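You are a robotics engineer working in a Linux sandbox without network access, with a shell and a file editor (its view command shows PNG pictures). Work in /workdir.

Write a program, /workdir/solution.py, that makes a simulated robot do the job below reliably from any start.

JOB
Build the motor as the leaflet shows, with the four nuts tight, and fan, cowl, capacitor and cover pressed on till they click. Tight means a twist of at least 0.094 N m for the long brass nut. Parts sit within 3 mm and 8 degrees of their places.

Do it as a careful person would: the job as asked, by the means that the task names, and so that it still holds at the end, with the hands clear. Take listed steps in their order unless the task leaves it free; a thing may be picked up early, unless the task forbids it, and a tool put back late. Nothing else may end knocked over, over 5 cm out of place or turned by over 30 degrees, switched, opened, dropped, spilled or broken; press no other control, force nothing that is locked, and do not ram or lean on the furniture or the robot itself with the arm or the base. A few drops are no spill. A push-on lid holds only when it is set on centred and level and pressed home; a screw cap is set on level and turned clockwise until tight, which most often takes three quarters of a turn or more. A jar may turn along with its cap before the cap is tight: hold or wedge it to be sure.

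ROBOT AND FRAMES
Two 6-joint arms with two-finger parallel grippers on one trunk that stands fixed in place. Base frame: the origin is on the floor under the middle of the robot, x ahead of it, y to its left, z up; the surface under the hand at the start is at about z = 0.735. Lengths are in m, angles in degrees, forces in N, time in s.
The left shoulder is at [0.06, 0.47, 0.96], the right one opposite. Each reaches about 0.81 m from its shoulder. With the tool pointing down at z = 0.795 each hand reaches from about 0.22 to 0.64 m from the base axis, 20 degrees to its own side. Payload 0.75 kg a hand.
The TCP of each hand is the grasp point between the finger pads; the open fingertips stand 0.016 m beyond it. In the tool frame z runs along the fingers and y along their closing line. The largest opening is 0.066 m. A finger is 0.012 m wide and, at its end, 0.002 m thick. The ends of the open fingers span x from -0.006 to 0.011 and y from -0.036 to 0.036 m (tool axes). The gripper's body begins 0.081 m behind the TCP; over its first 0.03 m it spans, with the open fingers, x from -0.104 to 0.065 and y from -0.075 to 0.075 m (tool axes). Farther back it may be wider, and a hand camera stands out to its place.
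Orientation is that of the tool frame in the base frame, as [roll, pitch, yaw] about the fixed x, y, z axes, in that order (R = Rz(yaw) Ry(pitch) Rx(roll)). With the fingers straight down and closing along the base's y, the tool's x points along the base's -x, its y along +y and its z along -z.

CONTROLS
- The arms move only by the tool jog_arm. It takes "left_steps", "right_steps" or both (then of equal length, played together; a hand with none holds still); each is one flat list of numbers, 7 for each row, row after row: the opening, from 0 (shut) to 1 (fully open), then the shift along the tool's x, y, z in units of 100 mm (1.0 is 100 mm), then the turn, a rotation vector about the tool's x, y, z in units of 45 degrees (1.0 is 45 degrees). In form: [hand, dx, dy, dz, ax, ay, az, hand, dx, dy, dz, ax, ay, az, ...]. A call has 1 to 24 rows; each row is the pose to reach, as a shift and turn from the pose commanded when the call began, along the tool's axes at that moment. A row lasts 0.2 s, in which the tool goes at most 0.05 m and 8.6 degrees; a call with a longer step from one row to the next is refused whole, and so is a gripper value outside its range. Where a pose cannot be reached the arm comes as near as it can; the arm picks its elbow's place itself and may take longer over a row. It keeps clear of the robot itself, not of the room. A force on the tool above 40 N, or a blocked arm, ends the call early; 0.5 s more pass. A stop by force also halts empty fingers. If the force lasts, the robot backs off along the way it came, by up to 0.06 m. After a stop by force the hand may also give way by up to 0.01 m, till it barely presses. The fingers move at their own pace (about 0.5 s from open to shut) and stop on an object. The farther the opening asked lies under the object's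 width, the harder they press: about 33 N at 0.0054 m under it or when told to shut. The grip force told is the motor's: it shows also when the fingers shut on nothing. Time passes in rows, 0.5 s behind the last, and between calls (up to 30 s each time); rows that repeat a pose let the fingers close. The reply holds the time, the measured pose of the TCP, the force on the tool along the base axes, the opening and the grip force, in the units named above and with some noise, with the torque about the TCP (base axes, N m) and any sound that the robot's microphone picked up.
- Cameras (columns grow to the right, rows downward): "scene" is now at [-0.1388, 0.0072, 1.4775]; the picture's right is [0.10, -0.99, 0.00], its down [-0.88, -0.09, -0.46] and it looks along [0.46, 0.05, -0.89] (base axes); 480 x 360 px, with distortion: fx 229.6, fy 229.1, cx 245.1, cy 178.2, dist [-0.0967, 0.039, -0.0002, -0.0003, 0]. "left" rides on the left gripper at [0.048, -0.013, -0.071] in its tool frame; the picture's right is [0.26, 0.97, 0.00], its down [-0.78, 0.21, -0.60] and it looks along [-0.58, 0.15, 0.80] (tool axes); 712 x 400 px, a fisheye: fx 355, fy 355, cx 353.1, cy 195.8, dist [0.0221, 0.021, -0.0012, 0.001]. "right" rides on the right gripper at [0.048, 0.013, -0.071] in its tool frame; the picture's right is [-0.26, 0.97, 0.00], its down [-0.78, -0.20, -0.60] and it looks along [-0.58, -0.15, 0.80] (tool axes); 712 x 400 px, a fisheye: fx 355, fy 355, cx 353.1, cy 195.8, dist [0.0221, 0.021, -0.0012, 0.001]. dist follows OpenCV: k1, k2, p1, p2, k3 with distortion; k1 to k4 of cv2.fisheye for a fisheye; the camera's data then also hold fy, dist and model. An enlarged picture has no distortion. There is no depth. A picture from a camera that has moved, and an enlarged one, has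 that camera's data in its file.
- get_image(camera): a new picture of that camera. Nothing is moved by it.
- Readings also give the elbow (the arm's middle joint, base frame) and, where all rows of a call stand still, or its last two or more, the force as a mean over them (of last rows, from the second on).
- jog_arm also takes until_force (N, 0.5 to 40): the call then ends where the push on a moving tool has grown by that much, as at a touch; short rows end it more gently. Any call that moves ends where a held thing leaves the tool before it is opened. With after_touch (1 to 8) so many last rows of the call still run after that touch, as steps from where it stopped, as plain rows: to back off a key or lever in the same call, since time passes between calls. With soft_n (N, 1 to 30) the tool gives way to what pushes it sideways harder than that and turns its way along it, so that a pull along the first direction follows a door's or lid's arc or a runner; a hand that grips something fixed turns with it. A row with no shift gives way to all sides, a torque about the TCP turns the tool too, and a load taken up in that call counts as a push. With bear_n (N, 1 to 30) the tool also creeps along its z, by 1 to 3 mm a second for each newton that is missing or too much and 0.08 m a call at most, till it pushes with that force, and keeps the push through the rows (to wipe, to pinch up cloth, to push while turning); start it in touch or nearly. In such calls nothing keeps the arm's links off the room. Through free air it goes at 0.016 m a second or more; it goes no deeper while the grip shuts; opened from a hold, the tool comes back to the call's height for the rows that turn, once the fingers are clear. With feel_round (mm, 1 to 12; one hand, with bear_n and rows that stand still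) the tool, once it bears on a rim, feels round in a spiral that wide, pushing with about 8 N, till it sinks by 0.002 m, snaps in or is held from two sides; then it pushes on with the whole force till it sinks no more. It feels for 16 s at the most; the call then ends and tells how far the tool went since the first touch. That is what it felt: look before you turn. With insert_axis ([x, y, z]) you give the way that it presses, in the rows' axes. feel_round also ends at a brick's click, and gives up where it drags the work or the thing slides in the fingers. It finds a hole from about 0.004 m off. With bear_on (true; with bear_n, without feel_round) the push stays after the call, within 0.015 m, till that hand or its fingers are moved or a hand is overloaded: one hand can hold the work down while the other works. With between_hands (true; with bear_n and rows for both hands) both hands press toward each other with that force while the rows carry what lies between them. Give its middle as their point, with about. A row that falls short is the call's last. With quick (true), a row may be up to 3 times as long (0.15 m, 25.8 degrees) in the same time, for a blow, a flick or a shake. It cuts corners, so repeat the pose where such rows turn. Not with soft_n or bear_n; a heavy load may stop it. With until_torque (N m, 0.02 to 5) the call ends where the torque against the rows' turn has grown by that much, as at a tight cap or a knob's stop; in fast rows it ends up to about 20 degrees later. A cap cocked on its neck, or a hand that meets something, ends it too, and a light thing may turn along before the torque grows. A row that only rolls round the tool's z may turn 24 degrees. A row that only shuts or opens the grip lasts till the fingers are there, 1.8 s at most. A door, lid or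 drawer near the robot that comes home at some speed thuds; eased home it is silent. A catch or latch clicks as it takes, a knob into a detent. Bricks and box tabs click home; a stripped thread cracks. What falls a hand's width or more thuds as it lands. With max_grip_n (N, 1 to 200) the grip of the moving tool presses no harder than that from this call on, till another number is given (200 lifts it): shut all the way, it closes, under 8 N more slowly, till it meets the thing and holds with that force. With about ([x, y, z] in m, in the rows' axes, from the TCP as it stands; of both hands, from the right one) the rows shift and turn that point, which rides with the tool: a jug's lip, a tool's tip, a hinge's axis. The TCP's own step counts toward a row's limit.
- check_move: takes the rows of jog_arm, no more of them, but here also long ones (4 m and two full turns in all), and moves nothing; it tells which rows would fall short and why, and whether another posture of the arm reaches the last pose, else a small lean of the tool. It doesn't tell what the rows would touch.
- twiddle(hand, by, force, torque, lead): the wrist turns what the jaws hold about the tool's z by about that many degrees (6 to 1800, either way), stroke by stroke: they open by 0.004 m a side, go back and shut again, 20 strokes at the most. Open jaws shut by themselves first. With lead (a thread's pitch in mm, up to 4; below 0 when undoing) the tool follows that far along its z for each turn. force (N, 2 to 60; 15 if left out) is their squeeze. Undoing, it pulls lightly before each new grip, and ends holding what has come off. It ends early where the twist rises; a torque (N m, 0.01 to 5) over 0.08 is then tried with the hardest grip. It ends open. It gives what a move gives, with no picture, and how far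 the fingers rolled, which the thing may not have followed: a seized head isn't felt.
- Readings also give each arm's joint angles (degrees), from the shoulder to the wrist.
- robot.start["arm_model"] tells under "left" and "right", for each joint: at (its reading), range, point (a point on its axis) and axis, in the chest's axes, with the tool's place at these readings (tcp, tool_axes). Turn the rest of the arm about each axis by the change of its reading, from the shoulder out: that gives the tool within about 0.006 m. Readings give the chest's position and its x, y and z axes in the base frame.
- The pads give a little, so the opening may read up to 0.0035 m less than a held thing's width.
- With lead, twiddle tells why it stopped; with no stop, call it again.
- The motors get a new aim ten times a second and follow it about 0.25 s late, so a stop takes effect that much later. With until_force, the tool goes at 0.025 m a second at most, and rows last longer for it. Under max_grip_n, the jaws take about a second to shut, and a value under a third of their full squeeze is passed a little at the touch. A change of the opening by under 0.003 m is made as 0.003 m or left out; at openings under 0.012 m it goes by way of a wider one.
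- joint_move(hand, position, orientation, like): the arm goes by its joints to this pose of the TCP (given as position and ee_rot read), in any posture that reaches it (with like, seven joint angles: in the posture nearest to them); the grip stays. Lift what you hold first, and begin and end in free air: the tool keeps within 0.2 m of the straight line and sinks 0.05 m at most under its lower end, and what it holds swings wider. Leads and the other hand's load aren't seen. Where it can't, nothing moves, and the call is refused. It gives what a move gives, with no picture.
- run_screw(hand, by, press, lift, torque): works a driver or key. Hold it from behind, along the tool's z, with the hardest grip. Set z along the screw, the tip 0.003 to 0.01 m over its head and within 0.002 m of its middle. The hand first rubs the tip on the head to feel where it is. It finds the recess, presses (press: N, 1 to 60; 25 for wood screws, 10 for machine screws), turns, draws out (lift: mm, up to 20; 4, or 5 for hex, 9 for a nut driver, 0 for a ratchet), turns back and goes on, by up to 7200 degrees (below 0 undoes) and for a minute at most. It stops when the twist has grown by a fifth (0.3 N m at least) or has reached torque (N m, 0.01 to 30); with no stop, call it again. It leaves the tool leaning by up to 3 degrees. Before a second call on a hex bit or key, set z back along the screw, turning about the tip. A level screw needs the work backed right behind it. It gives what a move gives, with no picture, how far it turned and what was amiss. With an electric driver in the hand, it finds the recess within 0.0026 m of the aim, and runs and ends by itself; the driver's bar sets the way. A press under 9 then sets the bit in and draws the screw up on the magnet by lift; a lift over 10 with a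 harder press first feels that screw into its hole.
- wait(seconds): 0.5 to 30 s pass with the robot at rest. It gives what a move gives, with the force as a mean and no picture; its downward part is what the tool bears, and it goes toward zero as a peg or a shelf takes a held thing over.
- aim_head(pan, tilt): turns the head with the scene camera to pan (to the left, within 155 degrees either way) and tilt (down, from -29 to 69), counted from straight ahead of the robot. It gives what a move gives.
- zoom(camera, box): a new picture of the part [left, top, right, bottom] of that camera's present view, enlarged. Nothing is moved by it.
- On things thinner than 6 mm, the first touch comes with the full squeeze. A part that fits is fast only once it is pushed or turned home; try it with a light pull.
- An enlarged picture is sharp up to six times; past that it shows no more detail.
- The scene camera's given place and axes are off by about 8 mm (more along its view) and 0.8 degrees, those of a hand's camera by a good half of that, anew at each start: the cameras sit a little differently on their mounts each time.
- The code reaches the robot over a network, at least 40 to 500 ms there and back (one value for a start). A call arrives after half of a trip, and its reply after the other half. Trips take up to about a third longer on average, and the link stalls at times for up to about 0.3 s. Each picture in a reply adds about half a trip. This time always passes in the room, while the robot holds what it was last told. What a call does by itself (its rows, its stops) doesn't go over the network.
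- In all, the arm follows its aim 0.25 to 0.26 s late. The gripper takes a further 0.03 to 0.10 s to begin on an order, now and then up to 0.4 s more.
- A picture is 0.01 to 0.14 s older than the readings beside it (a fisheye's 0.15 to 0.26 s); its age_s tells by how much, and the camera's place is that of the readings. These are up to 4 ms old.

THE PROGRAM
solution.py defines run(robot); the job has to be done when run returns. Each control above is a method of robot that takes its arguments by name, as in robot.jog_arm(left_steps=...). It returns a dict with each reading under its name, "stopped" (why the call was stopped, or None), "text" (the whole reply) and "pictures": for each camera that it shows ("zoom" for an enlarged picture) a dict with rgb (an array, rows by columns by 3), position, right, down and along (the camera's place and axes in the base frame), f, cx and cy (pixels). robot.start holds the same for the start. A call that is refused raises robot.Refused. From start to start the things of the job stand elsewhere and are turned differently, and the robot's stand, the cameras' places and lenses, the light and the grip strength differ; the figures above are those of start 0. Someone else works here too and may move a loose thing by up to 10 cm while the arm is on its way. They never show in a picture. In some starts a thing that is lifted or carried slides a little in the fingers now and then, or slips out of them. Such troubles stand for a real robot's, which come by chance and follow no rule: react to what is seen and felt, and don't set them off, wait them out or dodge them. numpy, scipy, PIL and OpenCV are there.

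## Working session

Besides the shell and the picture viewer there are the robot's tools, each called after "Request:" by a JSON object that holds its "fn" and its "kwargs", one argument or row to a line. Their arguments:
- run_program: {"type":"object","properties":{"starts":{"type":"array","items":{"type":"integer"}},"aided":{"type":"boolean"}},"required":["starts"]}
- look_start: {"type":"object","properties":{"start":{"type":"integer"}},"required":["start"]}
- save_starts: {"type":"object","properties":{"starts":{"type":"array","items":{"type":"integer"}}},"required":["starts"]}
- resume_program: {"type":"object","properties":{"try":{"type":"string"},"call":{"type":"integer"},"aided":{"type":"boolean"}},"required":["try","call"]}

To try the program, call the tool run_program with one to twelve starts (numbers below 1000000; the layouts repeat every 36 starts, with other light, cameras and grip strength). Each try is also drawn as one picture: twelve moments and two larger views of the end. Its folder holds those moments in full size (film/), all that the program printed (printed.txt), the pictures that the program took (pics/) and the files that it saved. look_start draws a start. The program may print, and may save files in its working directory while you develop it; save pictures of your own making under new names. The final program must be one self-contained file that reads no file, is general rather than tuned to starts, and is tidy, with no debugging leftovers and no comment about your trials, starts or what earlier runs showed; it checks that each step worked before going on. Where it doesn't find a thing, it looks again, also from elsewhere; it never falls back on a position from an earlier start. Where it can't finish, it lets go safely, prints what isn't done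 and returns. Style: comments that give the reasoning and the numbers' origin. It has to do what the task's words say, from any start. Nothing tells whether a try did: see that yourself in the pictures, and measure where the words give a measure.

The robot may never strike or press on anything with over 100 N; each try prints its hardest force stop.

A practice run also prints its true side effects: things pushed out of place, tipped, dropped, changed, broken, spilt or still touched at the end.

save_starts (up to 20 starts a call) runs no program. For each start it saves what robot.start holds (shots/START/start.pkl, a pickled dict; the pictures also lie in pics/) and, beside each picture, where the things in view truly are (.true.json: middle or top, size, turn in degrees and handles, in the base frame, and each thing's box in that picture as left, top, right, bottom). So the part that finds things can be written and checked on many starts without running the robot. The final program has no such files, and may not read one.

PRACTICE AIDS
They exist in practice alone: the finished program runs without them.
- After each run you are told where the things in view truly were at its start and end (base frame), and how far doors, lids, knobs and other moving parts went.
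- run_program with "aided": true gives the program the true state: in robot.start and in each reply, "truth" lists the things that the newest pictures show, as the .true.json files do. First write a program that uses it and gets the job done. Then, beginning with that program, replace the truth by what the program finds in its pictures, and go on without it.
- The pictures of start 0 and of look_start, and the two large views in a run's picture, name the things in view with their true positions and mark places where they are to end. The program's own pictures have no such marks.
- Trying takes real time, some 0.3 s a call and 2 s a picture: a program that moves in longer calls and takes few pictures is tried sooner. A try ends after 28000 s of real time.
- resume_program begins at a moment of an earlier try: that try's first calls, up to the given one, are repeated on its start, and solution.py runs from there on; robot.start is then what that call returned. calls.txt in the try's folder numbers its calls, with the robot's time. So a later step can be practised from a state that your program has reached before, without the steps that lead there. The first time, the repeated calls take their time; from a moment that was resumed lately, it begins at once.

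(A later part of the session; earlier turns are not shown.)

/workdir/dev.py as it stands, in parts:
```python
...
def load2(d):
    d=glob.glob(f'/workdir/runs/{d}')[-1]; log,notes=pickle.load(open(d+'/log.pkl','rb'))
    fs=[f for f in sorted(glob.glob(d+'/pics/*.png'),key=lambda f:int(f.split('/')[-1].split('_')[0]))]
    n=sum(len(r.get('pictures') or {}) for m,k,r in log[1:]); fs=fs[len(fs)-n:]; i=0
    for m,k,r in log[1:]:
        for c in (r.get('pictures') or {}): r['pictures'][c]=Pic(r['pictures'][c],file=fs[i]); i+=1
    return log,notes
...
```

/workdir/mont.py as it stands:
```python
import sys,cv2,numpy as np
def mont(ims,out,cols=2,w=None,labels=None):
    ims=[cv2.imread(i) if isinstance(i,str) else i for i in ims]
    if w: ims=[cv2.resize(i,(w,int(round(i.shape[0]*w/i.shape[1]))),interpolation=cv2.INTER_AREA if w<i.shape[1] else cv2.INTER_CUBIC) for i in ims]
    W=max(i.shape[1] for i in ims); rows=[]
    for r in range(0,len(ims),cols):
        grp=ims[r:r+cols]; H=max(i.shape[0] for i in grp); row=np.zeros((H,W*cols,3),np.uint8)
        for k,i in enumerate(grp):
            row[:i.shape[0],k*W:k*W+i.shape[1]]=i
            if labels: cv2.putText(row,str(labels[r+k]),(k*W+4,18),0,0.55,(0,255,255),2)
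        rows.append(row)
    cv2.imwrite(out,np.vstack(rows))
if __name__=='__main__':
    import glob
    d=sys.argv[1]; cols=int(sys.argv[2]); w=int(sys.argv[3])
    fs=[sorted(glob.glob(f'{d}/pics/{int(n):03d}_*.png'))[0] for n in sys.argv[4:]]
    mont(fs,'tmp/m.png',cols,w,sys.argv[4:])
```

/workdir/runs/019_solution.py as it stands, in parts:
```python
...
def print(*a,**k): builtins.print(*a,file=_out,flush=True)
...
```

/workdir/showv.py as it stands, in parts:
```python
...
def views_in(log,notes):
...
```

Request:
{"fn": "run_program", "kwargs": {
  "starts": [32,33,34,35,56,57,59,62,63,64,65,74],
  "aided": false
}}

```text
start 32: the program ran to its end; ended at 3269 s after 1828 calls; force stops 0; side effects: none; picture: runs/022_start32/film.png
truly, at the start (base frame, m): wave spring middle [0.317, 0.11, 0.756], turned -90.0 degrees; small ball bearing middle [0.317, 0.17, 0.757], turned -90.0 degrees; small ball bearing middle [0.317, 0.23, 0.757], turned -90.0 degrees; small stator middle [0.416, 0.173, 0.783], turned -111.0 degrees; small rotor middle [0.485, 0.219, 0.81], turned -98.0 degrees; top end shield middle [0.546, 0.099, 0.759], turned -95.0 degrees; tie rod washer middle [0.312, -0.2, 0.756], turned -90.0 degrees; tie rod washer middle [0.312, -0.248, 0.756], turned -90.0 degrees; tie rod washer middle [0.312, -0.296, 0.756], turned -90.0 degrees; tie rod washer middle [0.312, -0.344, 0.756], turned -90.0 degrees; slinger ring middle [0.527, 0.23, 0.755], turned -90.0 degrees; long brass nut middle [0.313, 0.073, 0.756], turned -72.0 degrees; long brass nut middle [0.354, 0.069, 0.756], turned -155.0 degrees; long brass nut middle [0.509, -0.276, 0.756], turned -180.0 degrees; cooling fan middle [0.291, -0.135, 0.754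], turned -16.0 degrees; fan cowl middle [0.605, -0.305, 0.761], turned -177.0 degrees
truly, at the end (base frame, m): wave spring middle [0.442, -0.05, 0.79], turned 180.0 degrees; small ball bearing middle [0.443, -0.05, 0.794], turned 151.0 degrees; small ball bearing middle [0.442, -0.05, 0.855], turned 3.0 degrees; small stator middle [0.443, -0.05, 0.825], turned 99.0 degrees; small rotor middle [0.442, -0.05, 0.828], turned -152.0 degrees; top end shield middle [0.443, -0.05, 0.863], turned -91.0 degrees; tie rod washer middle [0.472, -0.023, 0.868], turned -43.0 degrees; tie rod washer middle [0.415, -0.021, 0.868], turned -54.0 degrees; tie rod washer middle [0.415, -0.078, 0.868], turned -47.0 degrees; tie rod washer middle [0.47, -0.078, 0.868], turned -176.0 degrees; long brass nut middle [0.471, -0.022, 0.877], turned -132.0 degrees; long brass nut middle [0.415, -0.022, 0.877], turned 171.0 degrees; long brass nut middle [0.471, -0.078, 0.877], turned 105.0 degrees; long brass nut middle [0.415, -0.078, 0.877], turned 132.0 degrees; cooling fan middle [0.442, -0.05, 0.89], turned -53.0 degrees; fan cowl middle [0.443, -0.05, 0.884], turned -124.0 degrees
  t=616 the washer has shifted in the fingers
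  t=2498 the fan has not stayed in its place
  t=2561 no fan is to be seen
  t=2652 no fan is to be seen
  t=2741 no fan is to be seen
  t=2820 no fan is to be seen
  t=2895 no fan is to be seen
FAILED fan Trouble('no fan is to be seen')
spri 211, bear 280, stat 355, roto 437, bear 495, shie 554, wash 833, nuts 2343, ring 2397, cowl 3009, cove 3096, capa 3260
calls 1829 real 8380 cpu 467

start 33: the program ran to its end; ended at 2762 s after 1581 calls; force stops 0; side effects: none; picture: runs/022_start33/film.png
truly, at the start (base frame, m): wave spring middle [0.317, 0.16, 0.756], turned -90.0 degrees; small ball bearing middle [0.317, 0.22, 0.757], turned -90.0 degrees; small ball bearing middle [0.317, 0.28, 0.757], turned -90.0 degrees; small stator middle [0.288, 0.025, 0.783], turned -161.0 degrees; small rotor middle [0.305, 0.367, 0.81], turned -64.0 degrees; top end shield middle [0.4, 0.189, 0.759], turned 35.0 degrees; tie rod washer middle [0.312, -0.15, 0.756], turned -90.0 degrees; tie rod washer middle [0.312, -0.198, 0.756], turned -90.0 degrees; tie rod washer middle [0.312, -0.246, 0.756], turned -90.0 degrees; tie rod washer middle [0.312, -0.294, 0.756], turned -90.0 degrees; slinger ring middle [0.527, 0.28, 0.755], turned -90.0 degrees; long brass nut middle [0.3, 0.091, 0.756], turned -173.0 degrees; long brass nut middle [0.281, -0.036, 0.756], turned -63.0 degrees; long brass nut middle [0.39, -0.378, 0.756], turned -178.0 degrees; long brass nut middle [0.595, -0.352, 0.756], turned -178.0 degrees; cooling fan middle [0.453, -0.259, 0.754], turned -59.0 degrees
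truly, at the end (base frame, m): wave spring middle [0.444, 0.0, 0.79], turned 27.0 degrees; small ball bearing middle [0.444, 0.0, 0.794], turned 29.0 degrees; small ball bearing middle [0.444, -0.001, 0.855], turned -26.0 degrees; small stator middle [0.444, 0.0, 0.825], turned -162.0 degrees; small rotor middle [0.444, -0.001, 0.828], turned -66.0 degrees; top end shield middle [0.444, 0.0, 0.863], turned 89.0 degrees; tie rod washer middle [0.473, 0.027, 0.868], turned 131.0 degrees; tie rod washer middle [0.416, -0.028, 0.868], turned -47.0 degrees; tie rod washer middle [0.417, 0.028, 0.868], turned -176.0 degrees; tie rod washer middle [0.472, -0.028, 0.868], turned 164.0 degrees; slinger ring middle [0.444, 0.0, 0.877], turned -99.0 degrees; long brass nut middle [0.415, -0.028, 0.877], turned 71.0 degrees; long brass nut middle [0.472, 0.028, 0.877], turned -47.0 degrees; long brass nut middle [0.416, 0.028, 0.877], turned 113.0 degrees; long brass nut middle [0.471, -0.028, 0.877], turned 164.0 degrees; cooling fan middle [0.444, -0.001, 0.888], turned 0.0 degrees
spri 153, bear 221, stat 283, roto 349, bear 415, shie 477, wash 776, nuts 2262, ring 2342, fan 2429, cowl 2506, cove 2585, capa 2752
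calls 1582 real 7396 cpu 237

start 34: the program ran to its end; ended at 3171 s after 1572 calls; force stops 0; side effects: none; picture: runs/022_start34/film.png
truly, at the start (base frame, m): wave spring middle [0.367, 0.11, 0.756], turned -90.0 degrees; small ball bearing middle [0.367, 0.17, 0.757], turned -90.0 degrees; small ball bearing middle [0.367, 0.23, 0.757], turned -90.0 degrees; small stator middle [0.604, 0.075, 0.783], turned 174.0 degrees; small rotor middle [0.368, 0.328, 0.81], turned 2.0 degrees; top end shield middle [0.63, -0.082, 0.759], turned -34.0 degrees; tie rod washer middle [0.362, -0.2, 0.756], turned -90.0 degrees; tie rod washer middle [0.362, -0.248, 0.756], turned -90.0 degrees; tie rod washer middle [0.362, -0.296, 0.756], turned -90.0 degrees; tie rod washer middle [0.362, -0.344, 0.756], turned -90.0 degrees; slinger ring middle [0.577, 0.23, 0.755], turned -90.0 degrees; long brass nut middle [0.376, -0.158, 0.756], turned 87.0 degrees; long brass nut middle [0.4, -0.377, 0.756], turned -112.0 degrees; long brass nut middle [0.455, -0.173, 0.756], turned -50.0 degrees; long brass nut middle [0.412, -0.185, 0.756], turned -44.0 degrees; cooling fan middle [0.356, -0.093, 0.754], turned 51.0 degrees
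truly, at the end (base frame, m): wave spring middle [0.494, -0.05, 0.79], turned -150.0 degrees; small ball bearing middle [0.495, -0.05, 0.794], turned 151.0 degrees; small ball bearing middle [0.495, -0.05, 0.855], turned 147.0 degrees; small stator middle [0.494, -0.05, 0.825], turned 170.0 degrees; small rotor middle [0.495, -0.05, 0.828], turned -139.0 degrees; top end shield middle [0.495, -0.05, 0.863], turned 1.0 degrees; tie rod washer middle [0.522, -0.022, 0.868], turned 142.0 degrees; tie rod washer middle [0.467, -0.079, 0.868], turned -29.0 degrees; tie rod washer middle [0.466, -0.022, 0.868], turned 144.0 degrees; tie rod washer middle [0.523, -0.078, 0.868], turned -175.0 degrees; slinger ring middle [0.495, -0.05, 0.877], turned 166.0 degrees; long brass nut middle [0.466, -0.022, 0.877], turned -10.0 degrees; long brass nut middle [0.522, -0.078, 0.877], turned 167.0 degrees; long brass nut middle [0.522, -0.022, 0.877], turned -122.0 degrees; long brass nut middle [0.466, -0.078, 0.877], turned -123.0 degrees; cooling fan middle [0.495, -0.05, 0.888], turned 7.0 degrees
spri 181, bear 257, stat 439, roto 524, bear 598, shie 668, wash 941, nuts 2447, ring 2514, fan 2705, cowl 2805, cove 2977, capa 3160
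calls 1573 real 7812 cpu 313

start 35: the program ran to its end; ended at 2877 s after 1649 calls; force stops 0; side effects: none; picture: runs/022_start35/film.png
truly, at the start (base frame, m): wave spring middle [0.367, 0.11, 0.756], turned -90.0 degrees; small ball bearing middle [0.367, 0.17, 0.757], turned -90.0 degrees; small ball bearing middle [0.367, 0.23, 0.757], turned -90.0 degrees; small stator middle [0.602, -0.089, 0.783], turned -109.0 degrees; small rotor middle [0.485, 0.284, 0.81], turned -134.0 degrees; top end shield middle [0.544, 0.116, 0.759], turned 126.0 degrees; tie rod washer middle [0.362, -0.2, 0.756], turned -90.0 degrees; tie rod washer middle [0.362, -0.248, 0.756], turned -90.0 degrees; tie rod washer middle [0.362, -0.296, 0.756], turned -90.0 degrees; tie rod washer middle [0.362, -0.344, 0.756], turned -90.0 degrees; slinger ring middle [0.577, 0.23, 0.755], turned -90.0 degrees; long brass nut middle [0.528, -0.252, 0.756], turned -30.0 degrees; long brass nut middle [0.42, 0.078, 0.756], turned 50.0 degrees; long brass nut middle [0.429, -0.236, 0.756], turned 91.0 degrees; long brass nut middle [0.336, -0.402, 0.756], turned 33.0 degrees; cooling fan middle [0.338, 0.024, 0.754], turned 65.0 degrees
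truly, at the end (base frame, m): wave spring middle [0.496, -0.049, 0.79], turned -150.0 degrees; small ball bearing middle [0.496, -0.049, 0.794], turned 151.0 degrees; small ball bearing middle [0.496, -0.049, 0.855], turned 150.0 degrees; small stator middle [0.496, -0.049, 0.825], turned -170.0 degrees; small rotor middle [0.496, -0.049, 0.828], turned 84.0 degrees; top end shield middle [0.496, -0.049, 0.863], turned 90.0 degrees; tie rod washer middle [0.468, -0.077, 0.868], turned -42.0 degrees; tie rod washer middle [0.468, -0.021, 0.868], turned 118.0 degrees; tie rod washer middle [0.524, -0.021, 0.868], turned 139.0 degrees; tie rod washer middle [0.525, -0.077, 0.868], turned 168.0 degrees; slinger ring middle [0.497, -0.049, 0.877], turned 168.0 degrees; long brass nut middle [0.468, -0.077, 0.877], turned -54.0 degrees; long brass nut middle [0.524, -0.02, 0.877], turned 56.0 degrees; long brass nut middle [0.468, -0.021, 0.877], turned -21.0 degrees; long brass nut middle [0.524, -0.076, 0.877], turned -69.0 degrees; cooling fan middle [0.496, -0.049, 0.888], turned 55.0 degrees
  t=2788 the capacitor does not go in
spri 156, bear 229, stat 303, roto 385, bear 449, shie 501, wash 736, nuts 2233, ring 2294, fan 2447, cowl 2520, cove 2597, capa 2867
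calls 1650 real 7951 cpu 259

start 56: the program ran to its end; ended at 3239 s after 1538 calls; force stops 0; side effects: none; picture: runs/022_start56/film.png
truly, at the start (base frame, m): wave spring middle [0.317, 0.06, 0.756], turned -90.0 degrees; small ball bearing middle [0.317, 0.12, 0.757], turned -90.0 degrees; small ball bearing middle [0.317, 0.18, 0.757], turned -90.0 degrees; small stator middle [0.428, 0.054, 0.783], turned 144.0 degrees; small rotor middle [0.457, 0.164, 0.81], turned 12.0 degrees; top end shield middle [0.611, 0.009, 0.754], turned -15.0 degrees; tie rod washer middle [0.312, -0.25, 0.756], turned -90.0 degrees; tie rod washer middle [0.312, -0.298, 0.756], turned -90.0 degrees; tie rod washer middle [0.312, -0.346, 0.756], turned -90.0 degrees; tie rod washer middle [0.312, -0.394, 0.756], turned -90.0 degrees; slinger ring middle [0.527, 0.18, 0.755], turned -90.0 degrees; long brass nut middle [0.276, -0.146, 0.756], turned 137.0 degrees; long brass nut middle [0.253, -0.228, 0.742], turned 144.0 degrees; long brass nut middle [0.589, -0.392, 0.756], turned 122.0 degrees; cooling fan middle [0.593, -0.251, 0.754], turned 163.0 degrees; fan cowl middle [0.574, -0.134, 0.763], turned 79.0 degrees
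truly, at the end (base frame, m): wave spring middle [0.444, -0.1, 0.79], turned -160.0 degrees; small ball bearing middle [0.444, -0.1, 0.855], turned -120.0 degrees; small ball bearing middle [0.444, -0.1, 0.794], turned 152.0 degrees; small stator middle [0.444, -0.1, 0.825], turned -179.0 degrees; small rotor middle [0.444, -0.1, 0.828], turned 92.0 degrees; top end shield middle [0.444, -0.1, 0.863], turned -90.0 degrees; tie rod washer middle [0.472, -0.072, 0.868], turned -42.0 degrees; tie rod washer middle [0.416, -0.129, 0.868], turned -42.0 degrees; tie rod washer middle [0.415, -0.072, 0.868], turned -46.0 degrees; tie rod washer middle [0.471, -0.128, 0.868], turned -52.0 degrees; slinger ring middle [0.444, -0.1, 0.877], turned 168.0 degrees; long brass nut middle [0.416, -0.128, 0.877], turned 59.0 degrees; long brass nut middle [0.472, -0.072, 0.877], turned 108.0 degrees; long brass nut middle [0.472, -0.128, 0.877], turned 36.0 degrees; long brass nut middle [0.416, -0.072, 0.877], turned 102.0 degrees; cooling fan middle [0.444, -0.1, 0.888], turned -175.0 degrees
  t=462 the rotor has shifted in the fingers
  t=2884 the cowl has slipped out of the fingers
spri 207, bear 299, stat 397, roto 511, bear 587, shie 718, wash 960, nuts 2674, ring 2742, fan 2855, cowl 2995, cove 3091, capa 3225
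calls 1539 real 8269 cpu 268

start 57: the program ran to its end; ended at 3207 s after 1703 calls; force stops 0; side effects: none; picture: runs/022_start57/film.png
truly, at the start (base frame, m): wave spring middle [0.367, 0.26, 0.756], turned -90.0 degrees; small ball bearing middle [0.367, 0.32, 0.757], turned -90.0 degrees; small ball bearing middle [0.367, 0.38, 0.757], turned -90.0 degrees; small stator middle [0.519, 0.275, 0.783], turned 130.0 degrees; small rotor middle [0.438, 0.445, 0.81], turned -118.0 degrees; top end shield middle [0.346, 0.094, 0.759], turned 66.0 degrees; tie rod washer middle [0.362, -0.05, 0.756], turned -90.0 degrees; tie rod washer middle [0.362, -0.098, 0.756], turned -90.0 degrees; tie rod washer middle [0.362, -0.146, 0.756], turned -90.0 degrees; tie rod washer middle [0.362, -0.194, 0.756], turned -90.0 degrees; slinger ring middle [0.577, 0.38, 0.755], turned -90.0 degrees; long brass nut middle [0.305, -0.056, 0.741], turned 138.0 degrees; long brass nut middle [0.536, -0.156, 0.756], turned 130.0 degrees; long brass nut middle [0.605, -0.06, 0.756], turned 34.0 degrees; cooling fan middle [0.653, 0.146, 0.752], turned -6.0 degrees; fan cowl middle [0.393, -0.26, 0.763], turned -179.0 degrees
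truly, at the end (base frame, m): wave spring middle [0.496, 0.095, 0.79], turned 104.0 degrees; small ball bearing middle [0.496, 0.094, 0.794], turned -145.0 degrees; small ball bearing middle [0.496, 0.094, 0.855], turned -115.0 degrees; small stator middle [0.496, 0.094, 0.825], turned 151.0 degrees; small rotor middle [0.496, 0.094, 0.828], turned -172.0 degrees; top end shield middle [0.496, 0.094, 0.863], turned 89.0 degrees; tie rod washer middle [0.525, 0.121, 0.868], turned -146.0 degrees; tie rod washer middle [0.468, 0.066, 0.868], turned -93.0 degrees; tie rod washer middle [0.469, 0.123, 0.868], turned -85.0 degrees; tie rod washer middle [0.523, 0.066, 0.868], turned -15.0 degrees; slinger ring middle [0.496, 0.094, 0.877], turned -110.0 degrees; long brass nut middle [0.468, 0.123, 0.877], turned -177.0 degrees; long brass nut middle [0.524, 0.122, 0.877], turned 82.0 degrees; long brass nut middle [0.467, 0.067, 0.877], turned -53.0 degrees; cooling fan middle [0.496, 0.094, 0.888], turned 47.0 degrees; fan cowl middle [0.496, 0.094, 0.884], turned -49.0 degrees
  t=385 the bearing has slipped out of the fingers
  t=2166 the nut has shifted in the fingers
  t=2655 the fan is not where it was
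  t=2675 the fan is not where it was
  t=2694 the fan is not where it was
spri 167, bear 232, stat 295, roto 355, bear 468, shie 537, wash 830, nuts 2574, ring 2643, fan 2805, cowl 2947, cove 3059, capa 3195
calls 1704 real 7814 cpu 284

start 59: the program ran to its end; ended at 3208 s after 1695 calls; force stops 0; side effects: none; picture: runs/022_start59/film.png
truly, at the start (base frame, m): wave spring middle [0.317, 0.16, 0.756], turned -90.0 degrees; small ball bearing middle [0.317, 0.22, 0.757], turned -90.0 degrees; small ball bearing middle [0.317, 0.28, 0.757], turned -90.0 degrees; small stator middle [0.269, 0.074, 0.783], turned -111.0 degrees; small rotor middle [0.451, 0.368, 0.81], turned -85.0 degrees; top end shield middle [0.574, -0.001, 0.759], turned -55.0 degrees; tie rod washer middle [0.312, -0.15, 0.756], turned -90.0 degrees; tie rod washer middle [0.312, -0.198, 0.756], turned -90.0 degrees; tie rod washer middle [0.312, -0.246, 0.756], turned -90.0 degrees; tie rod washer middle [0.312, -0.294, 0.756], turned -90.0 degrees; slinger ring middle [0.527, 0.28, 0.755], turned -90.0 degrees; long brass nut middle [0.256, -0.012, 0.741], turned 168.0 degrees; long brass nut middle [0.317, -0.393, 0.756], turned 166.0 degrees; long brass nut middle [0.583, -0.122, 0.756], turned 12.0 degrees; long brass nut middle [0.54, -0.079, 0.756], turned 84.0 degrees; cooling fan middle [0.41, -0.188, 0.754], turned -88.0 degrees
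truly, at the end (base frame, m): wave spring middle [0.445, -0.001, 0.79], turned 29.0 degrees; small ball bearing middle [0.445, -0.002, 0.855], turned -34.0 degrees; small ball bearing middle [0.445, -0.002, 0.794], turned 132.0 degrees; small stator middle [0.445, -0.002, 0.825], turned -104.0 degrees; small rotor middle [0.445, -0.002, 0.828], turned -91.0 degrees; top end shield middle [0.445, -0.002, 0.863], turned 0.0 degrees; tie rod washer middle [0.473, 0.026, 0.868], turned 138.0 degrees; tie rod washer middle [0.417, -0.03, 0.868], turned -39.0 degrees; tie rod washer middle [0.417, 0.026, 0.868], turned 179.0 degrees; tie rod washer middle [0.473, -0.03, 0.868], turned 165.0 degrees; slinger ring middle [0.445, -0.002, 0.877], turned -91.0 degrees; long brass nut middle [0.473, -0.03, 0.877], turned -156.0 degrees; long brass nut middle [0.417, -0.03, 0.877], turned 10.0 degrees; cooling fan middle [0.445, -0.002, 0.888], turned -115.0 degrees; fan cowl middle [0.445, -0.002, 0.884], turned -46.0 degrees; white capacitor middle [0.445, 0.07, 0.781], turned 176.0 degrees
  t=2061 the nut has shifted in the fingers
  t=2065 the nut has shifted in the fingers
  t=2626 the fan has slipped out of the fingers
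  t=2885 the cowl has shifted in the fingers
spri 160, bear 230, stat 299, roto 365, bear 434, shie 502, wash 784, nuts 2538, ring 2599, fan 2825, cowl 2944, cove 3023, capa 3198
calls 1696 real 7961 cpu 322

start 62: the program ran to its end; ended at 2689 s after 1443 calls; force stops 0; side effects: none; picture: runs/022_start62/film.png
truly, at the start (base frame, m): wave spring middle [0.317, 0.16, 0.756], turned -90.0 degrees; small ball bearing middle [0.317, 0.22, 0.757], turned -90.0 degrees; small ball bearing middle [0.317, 0.28, 0.757], turned -90.0 degrees; small stator middle [0.476, 0.159, 0.783], turned -114.0 degrees; small rotor middle [0.573, 0.345, 0.81], turned 143.0 degrees; top end shield middle [0.307, -0.051, 0.759], turned -32.0 degrees; tie rod washer middle [0.312, -0.15, 0.756], turned -90.0 degrees; tie rod washer middle [0.312, -0.198, 0.756], turned -90.0 degrees; tie rod washer middle [0.312, -0.246, 0.756], turned -90.0 degrees; tie rod washer middle [0.312, -0.294, 0.756], turned -90.0 degrees; slinger ring middle [0.527, 0.28, 0.755], turned -90.0 degrees; long brass nut middle [0.562, 0.055, 0.756], turned 142.0 degrees; long brass nut middle [0.296, -0.381, 0.756], turned 97.0 degrees; long brass nut middle [0.292, -0.349, 0.756], turned -33.0 degrees; long brass nut middle [0.459, -0.166, 0.756], turned -122.0 degrees; cooling fan middle [0.545, -0.193, 0.754], turned -49.0 degrees
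truly, at the end (base frame, m): wave spring middle [0.444, 0.002, 0.79], turned 27.0 degrees; small ball bearing middle [0.444, 0.002, 0.794], turned 27.0 degrees; small ball bearing middle [0.444, 0.002, 0.855], turned -33.0 degrees; small stator middle [0.444, 0.002, 0.825], turned -145.0 degrees; top end shield middle [0.444, 0.001, 0.863], turned 0.0 degrees; tie rod washer middle [0.472, 0.029, 0.868], turned 138.0 degrees; tie rod washer middle [0.415, -0.027, 0.868], turned -48.0 degrees; tie rod washer middle [0.416, 0.03, 0.868], turned -180.0 degrees; tie rod washer middle [0.471, -0.026, 0.868], turned 167.0 degrees; slinger ring middle [0.444, 0.001, 0.877], turned -98.0 degrees; long brass nut middle [0.471, 0.03, 0.877], turned 140.0 degrees; long brass nut middle [0.415, 0.03, 0.877], turned -12.0 degrees; long brass nut middle [0.471, -0.026, 0.877], turned -127.0 degrees; long brass nut middle [0.415, -0.026, 0.877], turned -168.0 degrees; cooling fan middle [0.444, 0.002, 0.888], turned -28.0 degrees; fan cowl middle [0.444, 0.001, 0.884], turned 161.0 degrees
spri 154, bear 223, stat 282, roto 348, bear 405, shie 471, wash 732, nuts 2171, ring 2239, fan 2328, cowl 2414, cove 2503, capa 2679
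calls 1444 real 7129 cpu 233

start 63: the program ran to its end; ended at 2988 s after 1607 calls; force stops 0; side effects: none; picture: runs/022_start63/film.png
truly, at the start (base frame, m): wave spring middle [0.317, 0.11, 0.756], turned -90.0 degrees; small ball bearing middle [0.317, 0.17, 0.757], turned -90.0 degrees; small ball bearing middle [0.317, 0.23, 0.757], turned -90.0 degrees; small stator middle [0.426, 0.144, 0.783], turned -23.0 degrees; small rotor middle [0.551, 0.311, 0.81], turned 83.0 degrees; top end shield middle [0.587, 0.24, 0.759], turned 176.0 degrees; tie rod washer middle [0.312, -0.2, 0.756], turned -90.0 degrees; tie rod washer middle [0.312, -0.248, 0.756], turned -90.0 degrees; tie rod washer middle [0.312, -0.296, 0.756], turned -90.0 degrees; tie rod washer middle [0.312, -0.344, 0.756], turned -90.0 degrees; slinger ring middle [0.527, 0.23, 0.755], turned -90.0 degrees; long brass nut middle [0.405, -0.284, 0.756], turned 137.0 degrees; long brass nut middle [0.546, -0.002, 0.756], turned 136.0 degrees; long brass nut middle [0.313, -0.119, 0.756], turned -125.0 degrees; cooling fan middle [0.494, -0.215, 0.754], turned 38.0 degrees; fan cowl middle [0.61, -0.239, 0.76], turned -121.0 degrees
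truly, at the end (base frame, m): wave spring middle [0.442, -0.049, 0.79], turned -177.0 degrees; small ball bearing middle [0.442, -0.049, 0.794], turned 152.0 degrees; small ball bearing middle [0.442, -0.05, 0.855], turned 142.0 degrees; small stator middle [0.442, -0.05, 0.825], turned -170.0 degrees; top end shield middle [0.442, -0.05, 0.863], turned 90.0 degrees; tie rod washer middle [0.47, -0.022, 0.868], turned -34.0 degrees; tie rod washer middle [0.414, -0.022, 0.868], turned -38.0 degrees; tie rod washer middle [0.414, -0.078, 0.868], turned -46.0 degrees; tie rod washer middle [0.471, -0.077, 0.868], turned -173.0 degrees; slinger ring middle [0.442, -0.049, 0.877], turned -94.0 degrees; long brass nut middle [0.47, -0.077, 0.877], turned -14.0 degrees; long brass nut middle [0.47, -0.021, 0.877], turned 55.0 degrees; long brass nut middle [0.414, -0.022, 0.877], turned 122.0 degrees; long brass nut middle [0.414, -0.078, 0.877], turned 121.0 degrees; cooling fan middle [0.442, -0.05, 0.888], turned 57.0 degrees; fan cowl middle [0.442, -0.05, 0.884], turned -84.0 degrees
  t=271 the bearing has shifted in the fingers
  t=364 the stator has shifted in the fingers
  t=2725 the cover has shifted in the fingers
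spri 190, bear 305, stat 402, roto 507, bear 589, shie 658, wash 981, nuts 2456, ring 2505, fan 2594, cowl 2685, cove 2807, capa 2978
calls 1608 real 7732 cpu 241

start 64: the program ran to its end; ended at 2917 s after 1651 calls; force stops 0; side effects: none; picture: runs/022_start64/film.png
truly, at the start (base frame, m): wave spring middle [0.367, 0.01, 0.756], turned -90.0 degrees; small ball bearing middle [0.367, 0.07, 0.757], turned -90.0 degrees; small ball bearing middle [0.367, 0.13, 0.757], turned -90.0 degrees; small stator middle [0.489, 0.033, 0.783], turned -78.0 degrees; small rotor middle [0.514, 0.175, 0.81], turned 140.0 degrees; top end shield middle [0.663, 0.155, 0.753], turned -95.0 degrees; tie rod washer middle [0.362, -0.3, 0.756], turned -90.0 degrees; tie rod washer middle [0.362, -0.348, 0.756], turned -90.0 degrees; tie rod washer middle [0.362, -0.396, 0.756], turned -90.0 degrees; tie rod washer middle [0.362, -0.444, 0.756], turned -90.0 degrees; slinger ring middle [0.577, 0.13, 0.755], turned -90.0 degrees; long brass nut middle [0.336, -0.034, 0.756], turned 49.0 degrees; long brass nut middle [0.419, -0.256, 0.756], turned -11.0 degrees; long brass nut middle [0.444, -0.292, 0.756], turned 3.0 degrees; cooling fan middle [0.599, -0.519, 0.754], turned 155.0 degrees; fan cowl middle [0.526, -0.393, 0.763], turned 112.0 degrees
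truly, at the end (base frame, m): wave spring middle [0.496, -0.15, 0.79], turned -119.0 degrees; small ball bearing middle [0.496, -0.15, 0.855], turned -91.0 degrees; small ball bearing middle [0.497, -0.149, 0.794], turned 151.0 degrees; small stator middle [0.496, -0.15, 0.825], turned -129.0 degrees; small rotor middle [0.496, -0.15, 0.828], turned -157.0 degrees; top end shield middle [0.496, -0.15, 0.863], turned -179.0 degrees; tie rod washer middle [0.524, -0.122, 0.868], turned -46.0 degrees; tie rod washer middle [0.526, -0.177, 0.868], turned -42.0 degrees; tie rod washer middle [0.468, -0.122, 0.868], turned -40.0 degrees; tie rod washer middle [0.469, -0.179, 0.868], turned -52.0 degrees; slinger ring middle [0.496, -0.15, 0.877], turned -129.0 degrees; long brass nut middle [0.523, -0.121, 0.877], turned -7.0 degrees; long brass nut middle [0.467, -0.122, 0.877], turned -16.0 degrees; long brass nut middle [0.469, -0.178, 0.877], turned -49.0 degrees; cooling fan middle [0.496, -0.15, 0.888], turned -164.0 degrees; fan cowl middle [0.496, -0.15, 0.884], turned 143.0 degrees
spri 206, bear 273, stat 348, roto 446, bear 498, shie 631, wash 929, nuts 2328, ring 2442, fan 2534, cowl 2620, cove 2776, capa 2906
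calls 1652 real 8018 cpu 300

start 65: the program ran to its end; ended at 3116 s after 1607 calls; force stops 0; side effects: none; picture: runs/022_start65/film.png
truly, at the start (base frame, m): wave spring middle [0.317, 0.06, 0.756], turned -90.0 degrees; small ball bearing middle [0.317, 0.12, 0.757], turned -90.0 degrees; small ball bearing middle [0.317, 0.18, 0.757], turned -90.0 degrees; small stator middle [0.613, 0.103, 0.779], turned 61.0 degrees; small rotor middle [0.507, 0.258, 0.81], turned 35.0 degrees; top end shield middle [0.561, -0.014, 0.759], turned -144.0 degrees; tie rod washer middle [0.312, -0.25, 0.756], turned -90.0 degrees; tie rod washer middle [0.312, -0.298, 0.756], turned -90.0 degrees; tie rod washer middle [0.312, -0.346, 0.756], turned -90.0 degrees; tie rod washer middle [0.312, -0.394, 0.756], turned -90.0 degrees; slinger ring middle [0.527, 0.18, 0.755], turned -90.0 degrees; long brass nut middle [0.569, -0.467, 0.756], turned -33.0 degrees; long brass nut middle [0.5, -0.261, 0.756], turned -20.0 degrees; long brass nut middle [0.429, -0.253, 0.756], turned -72.0 degrees; cooling fan middle [0.289, -0.193, 0.754], turned 177.0 degrees; fan cowl middle [0.585, -0.4, 0.763], turned -133.0 degrees
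truly, at the end (base frame, m): wave spring middle [0.447, -0.101, 0.79], turned 32.0 degrees; small ball bearing middle [0.447, -0.101, 0.855], turned -59.0 degrees; small ball bearing middle [0.447, -0.101, 0.794], turned 152.0 degrees; small stator middle [0.447, -0.1, 0.825], turned 1.0 degrees; small rotor middle [0.447, -0.101, 0.828], turned -84.0 degrees; top end shield middle [0.447, -0.1, 0.863], turned -178.0 degrees; tie rod washer middle [0.474, -0.072, 0.868], turned -29.0 degrees; tie rod washer middle [0.419, -0.13, 0.868], turned -37.0 degrees; tie rod washer middle [0.418, -0.074, 0.868], turned -37.0 degrees; tie rod washer middle [0.476, -0.128, 0.868], turned -44.0 degrees; slinger ring middle [0.447, -0.101, 0.877], turned 177.0 degrees; long brass nut middle [0.473, -0.072, 0.877], turned 16.0 degrees; long brass nut middle [0.417, -0.073, 0.877], turned -6.0 degrees; long brass nut middle [0.419, -0.129, 0.877], turned -129.0 degrees; cooling fan middle [0.447, -0.101, 0.888], turned -156.0 degrees; fan cowl middle [0.447, -0.1, 0.884], turned -105.0 degrees
  t=461 something is in the left hand's way
  t=569 the fingers missed the bearing
  t=619 the fingers missed the bearing
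  t=2835 the cowl has shifted in the fingers
spri 188, bear 280, stat 398, roto 534, bear 719, shie 798, wash 1087, nuts 2641, ring 2714, fan 2798, cowl 2896, cove 2996, capa 3106
calls 1608 real 8234 cpu 254

start 74: the program ran to its end; ended at 3130 s after 1674 calls; force stops 0; side effects: none; picture: runs/022_start74/film.png
truly, at the start (base frame, m): wave spring middle [0.367, 0.21, 0.756], turned -90.0 degrees; small ball bearing middle [0.367, 0.27, 0.757], turned -90.0 degrees; small ball bearing middle [0.367, 0.33, 0.757], turned -90.0 degrees; small stator middle [0.512, 0.256, 0.783], turned 65.0 degrees; small rotor middle [0.601, 0.388, 0.81], turned -167.0 degrees; top end shield middle [0.658, 0.029, 0.755], turned -64.0 degrees; tie rod washer middle [0.362, -0.1, 0.756], turned -90.0 degrees; tie rod washer middle [0.362, -0.148, 0.756], turned -90.0 degrees; tie rod washer middle [0.362, -0.196, 0.756], turned -90.0 degrees; tie rod washer middle [0.362, -0.244, 0.756], turned -90.0 degrees; slinger ring middle [0.577, 0.33, 0.755], turned -90.0 degrees; long brass nut middle [0.333, -0.018, 0.756], turned 48.0 degrees; long brass nut middle [0.452, -0.2, 0.756], turned -105.0 degrees; long brass nut middle [0.292, -0.123, 0.742], turned 64.0 degrees; cooling fan middle [0.59, -0.086, 0.754], turned -153.0 degrees; fan cowl middle [0.655, 0.217, 0.761], turned 144.0 degrees
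truly, at the end (base frame, m): wave spring middle [0.493, 0.051, 0.79], turned 27.0 degrees; small ball bearing middle [0.493, 0.05, 0.794], turned 12.0 degrees; small ball bearing middle [0.493, 0.05, 0.855], turned -37.0 degrees; small stator middle [0.493, 0.05, 0.825], turned 34.0 degrees; small rotor middle [0.493, 0.05, 0.828], turned 154.0 degrees; top end shield middle [0.493, 0.05, 0.863], turned -91.0 degrees; tie rod washer middle [0.521, 0.077, 0.868], turned -125.0 degrees; tie rod washer middle [0.464, 0.023, 0.868], turned 148.0 degrees; tie rod washer middle [0.465, 0.079, 0.868], turned 146.0 degrees; tie rod washer middle [0.52, 0.022, 0.868], turned 168.0 degrees; slinger ring middle [0.493, 0.05, 0.877], turned -89.0 degrees; long brass nut middle [0.464, 0.023, 0.877], turned 89.0 degrees; long brass nut middle [0.521, 0.078, 0.877], turned 33.0 degrees; long brass nut middle [0.465, 0.079, 0.877], turned 175.0 degrees; long brass nut middle [0.52, 0.022, 0.877], turned 127.0 degrees; cooling fan middle [0.493, 0.05, 0.89], turned -172.0 degrees
  t=2474 the fan has not stayed in its place
  t=2486 the fan is not where it was
  t=2571 no fan is to be seen
  t=2660 no fan is to be seen
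  t=2755 no fan is to be seen
  t=2846 no fan is to be seen
FAILED fan Trouble('no fan is to be seen')
spri 160, bear 260, stat 335, roto 400, bear 482, shie 629, wash 867, nuts 2322, ring 2384, cowl 2943, cove 3018, capa 3120
calls 1675 real 7367 cpu 330
```

```bash
cd /workdir; for r in 32 74; do echo "#### $r"; awk '/===== fan/{f=1} /===== cowl/{f=0} f' runs/022_start$r/out.txt | cut -c1-230 | head -48; done
```

```text
#### 32
===== fan t=2397 call 1371
  plan t=2397 fan right lean 10 head 44 cost 0.2
   locate [np.float64(0.6), np.float64(0.53), np.float64(0.49)] [ 0.21 -0.2  -0.06] [-0.12  0.51 38.31] at [-150.98  -85.15   -0.11] tilt 0.2
  plan t=2407 fan right lean 10 head 44 cost 0.2
   grip [-1.27 -0.4  -0.56] [-0.03  0.12 -0.26] width 48.0 force 17.6
   measure 0.61 [-0.24 -0.38 -1.21] [ 1.31 -0.4   1.44] at [-150.1   -85.18   30.07] tilt 1.6
  carry fan right lean 10 head 43 cost 0.4
   track 0.63 [-0.52 -0.3  -0.04] [0.14 0.02 0.31] base [1.15 0.46]
    align 0.57 0.58 [-0.19 -0.41 -0.  ] [-0.18 -0.44  0.05]
    align 0.44 0.54 [-0.09 -0.25  0.88] [-0.36  0.04  1.27]
   measure 0.52 [0.49 0.75 0.55] [-0.02  0.13 -0.27] at [  1.72   5.31 173.93] tilt 0.1
   measure 0.51 [0.5  0.76 0.55] [ 0.01  0.05 -0.27] at [  1.74   5.32 173.94] tilt 0.0
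    align 0.67 0.67 [-0.44 -0.77  0.  ] [-0.45 -0.78  0.05]
    align 0.36 0.70 [ 0.38  0.18 -0.2 ] [ 0.03 -0.8   0.97]
   measure 0.61 [-0.08  0.05 -1.01] [-0.82  1.25  0.06] at [ -0.35   0.42 144.33] tilt 1.3
    sink [  1.14   1.93 140.57] short 2.2 [2.0, 1.8, 7.2]
    sink [  1.56   1.9  139.45] short 1.9 [3.8, 2.1, 9.6]
    sink [  1.46   1.8  139.35] short 3.8 [-1.6, -2.1, 7.1]
    align 0.66 0.67 [-0.06 -0.17  0.92] [-0.06 -0.19  0.92]
    align 0.68 0.73 [ 0.1  -0.29  0.95] [ 0.06 -0.55  0.96]
   measure 0.16 [ 0.13  0.07 -0.03] [-0.1  -0.08 34.62] at [  0.13   0.07 133.17] tilt 0.1
  search fan [147.68 -17.87   4.92]
  search fan [-170.69 -218.49    6.95]
  search patch of the bench [-100.  330.    0.]
  search patch of the bench [ 80. 330.   0.]
  search patch of the bench [-100.  110.    0.]
survey: missing [] [('cowl', [162, -257, -1], 20), ('cover', [-56, -356, 0], 2), ('capac', [-174, -213, 0], 0), ('fan', [159, -194, 2], 31)]
  t=2498 the fan has not stayed in its place
  search fan [149.43 -20.44   2.52]
  search fan [ 162.7  -193.05    7.79]
  search patch of the bench [  80. -110.    0.]
  search patch of the bench [  80. -330.    0.]
  search patch of the bench [-100. -110.    0.]
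  search patch of the bench [-100. -330.    0.]
  search patch of the bench [ 80. 110.   0.]
  search patch of the bench [-100.  110.    0.]
  search patch of the bench [ 80. 330.   0.]
  search patch of the bench [-100.  330.    0.]
survey: missing ['fan'] [('cowl', [162, -257, -1], 20), ('cover', [-56, -356, 0], 2), ('capac', [-174, -213, 0], 0)]
  t=2561 no fan is to be seen
  search fan [147.02 -18.37   6.25]
  search fan [-170.7  -218.67    7.02]
  search fan [ 162.7  -193.05    7.79]
  search patch of the bench [  80. -110.    0.]
  search patch of the bench [  80. -330.    0.]
  search patch of the bench [-100. -110.    0.]
  search patch of the bench [-100. -330.    0.]
  search patch of the bench [ 80. 110.   0.]
#### 74
===== fan t=2384 call 1298
  plan t=2384 fan right lean 40 head 51 cost 2.3
   locate [np.float64(0.54), np.float64(0.47), np.float64(0.29), np.float64(0.34)] [-0.64  0.67 -0.19] [ 0.12 -0.14 36.87] at [  97.8  -135.55   -0.2 ] tilt 0.2
  plan t=2394 fan right lean 40 head 51 cost 2.4
   grip [-0.6   0.79 -1.13] [ 0.03 -0.28  0.1 ] width 47.6 force 18.7
   measure 0.41 [-0.01  0.87 -0.64] [-0.06 -0.62 -0.79] at [  98.24 -131.83   26.56] tilt 0.5
   measure 0.63 [ 0.57  1.8  -1.39] [ 0.12 -0.01 -1.83] at [  98.8  -130.88   25.81] tilt 0.3
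  carry fan right lean 40 head 53 cost 0.0
   track 0.56 [-0.05  0.24  0.16] [ 0.02 -0.02 -0.35] base [ 0.34 -0.18]
    align 0.66 0.69 [-0.55  0.09  0.26] [-0.83 -0.22  0.54]
    align 0.78 0.83 [ 0.36 -0.34  0.29] [ 0.37 -0.45  0.16]
   measure 0.62 [-0.13 -0.24 -0.38] [-0.22  0.28  0.11] at [ -0.44   3.49 174.87] tilt 0.1
    align 0.65 0.65 [-0.36  0.26  0.  ] [-0.34  0.27 -0.01]
    align 0.77 0.78 [ 0.25 -0.21  0.27] [ 0.22 -0.23  0.28]
   measure 0.64 [0.52 0.07 0.07] [ 0.14 -0.04  0.16] at [  1.06   0.47 146.73] tilt 0.1
    align 0.67 0.68 [-0.53  0.25  0.22] [-0.5   0.25  0.21]
    align 0.77 0.78 [ 0.51 -0.16  0.18] [ 0.48 -0.14  0.24]
   measure 0.63 [-0.17 -0.01 -0.09] [-0.09  0.04  0.04] at [  0.48   0.35 146.32] tilt 0.0
    sink [  0.2    1.06 140.88] short 0.6 [0.1, 0.1, 1.9]
    sink [  1.2    1.82 140.91] short 3.4 [-1.4, 0.1, 8.7]
    align 0.66 0.67 [-0.36  0.25  0.26] [-0.52  0.23  0.34]
    align 0.79 0.80 [ 0.54 -0.32  0.01] [ 0.53 -0.31  0.  ]
   measure 0.39 [0.35 0.45 5.73] [-3.89  2.33 31.6 ] at [  0.34   0.46 138.93] tilt 4.5
survey: missing [] [('cowl', [157, 167, 0], 22), ('cover', [-52, -324, 0], 1), ('fan', [151, 12, 0], 0), ('capac', [-104, -112, 0], 0)]
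  t=2474 the fan has not stayed in its place
survey: missing [] [('cowl', [157, 167, 0], 22), ('cover', [-52, -324, 0], 1), ('fan', [151, 12, 0], 0), ('capac', [-104, -112, 0], 0)]
  plan t=2474 fan left lean 40 head -69 cost 4.3
   locate [np.float64(0.03), np.float64(0.36), np.float64(0.1), np.float64(0.29)] [-12.49  -7.18  -0.38] [-4.22 46.9  -9.2 ] at [138.06   4.99  -0.36] tilt 47.2
  t=2486 the fan is not where it was
  search fan [150.59  12.16   7.02]
  search patch of the bench [ 80. 110.   0.]
  search patch of the bench [  80. -110.    0.]
  search patch of the bench [-100.  110.    0.]
  search patch of the bench [-100. -110.    0.]
  search fan [167.83 208.75   7.12]
  search patch of the bench [ 80. 330.   0.]
  search patch of the bench [  80. -330.    0.]
  search patch of the bench [-100.  330.    0.]
  search patch of the bench [-100. -330.    0.]
survey: missing ['fan'] [('cowl', [157, 167, 0], 22), ('cover', [-52, -324, 0], 1), ('capac', [-104, -112, 0], 0)]
  t=2571 no fan is to be seen
  search fan [150.59  12.16   7.02]
  search patch of the bench [ 80. 110.   0.]
  search patch of the bench [  80. -110.    0.]
  search patch of the bench [-100.  110.    0.]
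  search patch of the bench [-100. -110.    0.]
  search patch of the bench [ 80. 330.   0.]
  search patch of the bench [  80. -330.    0.]
```

```bash
cd /workdir; cat showv.py; python3 - <<'E'
from dev import *
import showv
for r in ('022_start32','022_start74'):
    log,notes=load2(r); V=showv.views_in(log,notes)
    t0,t1=(2415,2500) if r.endswith('32') else (2420,2490)
    print(r,[(i,round(log[i][2].get('time_s',0) or 0),n[2]['kind'][:5],None if ag is None else round(ag,2)) for i,(n,c,T,ag) in V.items() if t0<[x[2]['time_s'] for x in log[:i+1] if 'time_s' in x[2]][-1]<t1])
E
```

```text
"""[RAW=1|BASE=1] python3 showv.py RUN cols width i|i-j ...: views noted between calls with the fitted model"""
from dev import *
import os
KINDS={k.name:k for k in globals().values() if isinstance(k,Kind)}
def views_in(log,notes):
    pend=[]; out={}; used=set()
    pics=[i for i,l in enumerate(log) if l[2].get('pictures') and l[0] in('zoom','get_image')]
    vs=[n for n in notes if n[1] in('view','measure')]
    for j,n in enumerate(vs):
        if n[1]=='view':
            later=sum(1 for m in vs[j+1:j+3] if m[1]=='view' and m[0]==n[0]); i=[p for p in pics if p<=n[0]][-1-later]
            n=(i,n[1],n[2]); pend.append(n); out[i]=(n,n[2]['camera'],n[2]['T'],None)
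        else:
            for v,c in zip(pend[-len(n[2]['cameras']):],n[2]['cameras']): out[v[0]]=(v,c,n[2]['T'],n[2]['agree'])
    return out
if __name__=='__main__':
    log,notes=load2(sys.argv[1]); cols,w=int(sys.argv[2]),int(sys.argv[3]); ims=[];lab=[]; out=views_in(log,notes)
    if len(sys.argv)==4: print(' '.join(f"{i}:{v[0][2]['kind'][:3]}" for i,v in out.items())); sys.exit()
    for i in [i for a in sys.argv[4:] for i in out if int(a.split('-')[0])<=i<=int(a.split('-')[-1])]:
        n,c,T,ag=out[i]; v=noted_view(log,n); v.camera=c
        items=[] if os.environ.get('RAW') else [(KINDS[n[2]['kind']].shape,T),(BASE,np.eye(4)) if os.environ.get('BASE') else (fingers(n[2]['width']),n[2]['tool'])]
        ims.append(paint(v,items,gamma=.7)); lab.append(f"{i} {n[2]['kind'][:6]} {ag or 0:.2f}")
    mont(ims,'tmp/m.png',cols,w,lab)
022_start32 [(1381, 0, 'fan', np.float64(0.61)), (1386, 0, 'fan', np.float64(0.51)), (1387, 0, 'fan', np.float64(0.51)), (1394, 0, 'fan', np.float64(0.61)), (1395, 0, 'fan', np.float64(0.61)), (1403, 0, 'fan', np.float64(0.16)), (1404, 0, 'fan', np.float64(0.16)), (1417, 0, 'fan', None), (1421, 0, 'fan', None), (1424, 0, 'patch', None), (1426, 0, 'patch', None), (1428, 0, 'patch', None)]
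022_start74 [(1316, 0, 'fan', np.float64(0.62)), (1317, 0, 'fan', np.float64(0.62)), (1324, 0, 'fan', np.float64(0.64)), (1325, 0, 'fan', np.float64(0.64)), (1335, 0, 'fan', np.float64(0.63)), (1336, 0, 'fan', np.float64(0.63)), (1343, 0, 'fan', np.float64(0.39)), (1344, 0, 'fan', np.float64(0.39)), (1365, 0, 'fan', np.float64(0.36))]
```

```bash
cd /workdir; python3 showv.py 022_start32 4 400 1394-1395 1403-1404 1417 1421 1428; cp tmp/m.png tmp/m1.png; python3 showv.py 022_start74 4 400 1335-1336 1343-1344 1365; python3 - <<'E'
import cv2,numpy as np
a,b=cv2.imread('tmp/m1.png'),cv2.imread('tmp/m.png'); cv2.imwrite('tmp/m.png',np.vstack([a,b]))
E
```

```text
(no output)
```

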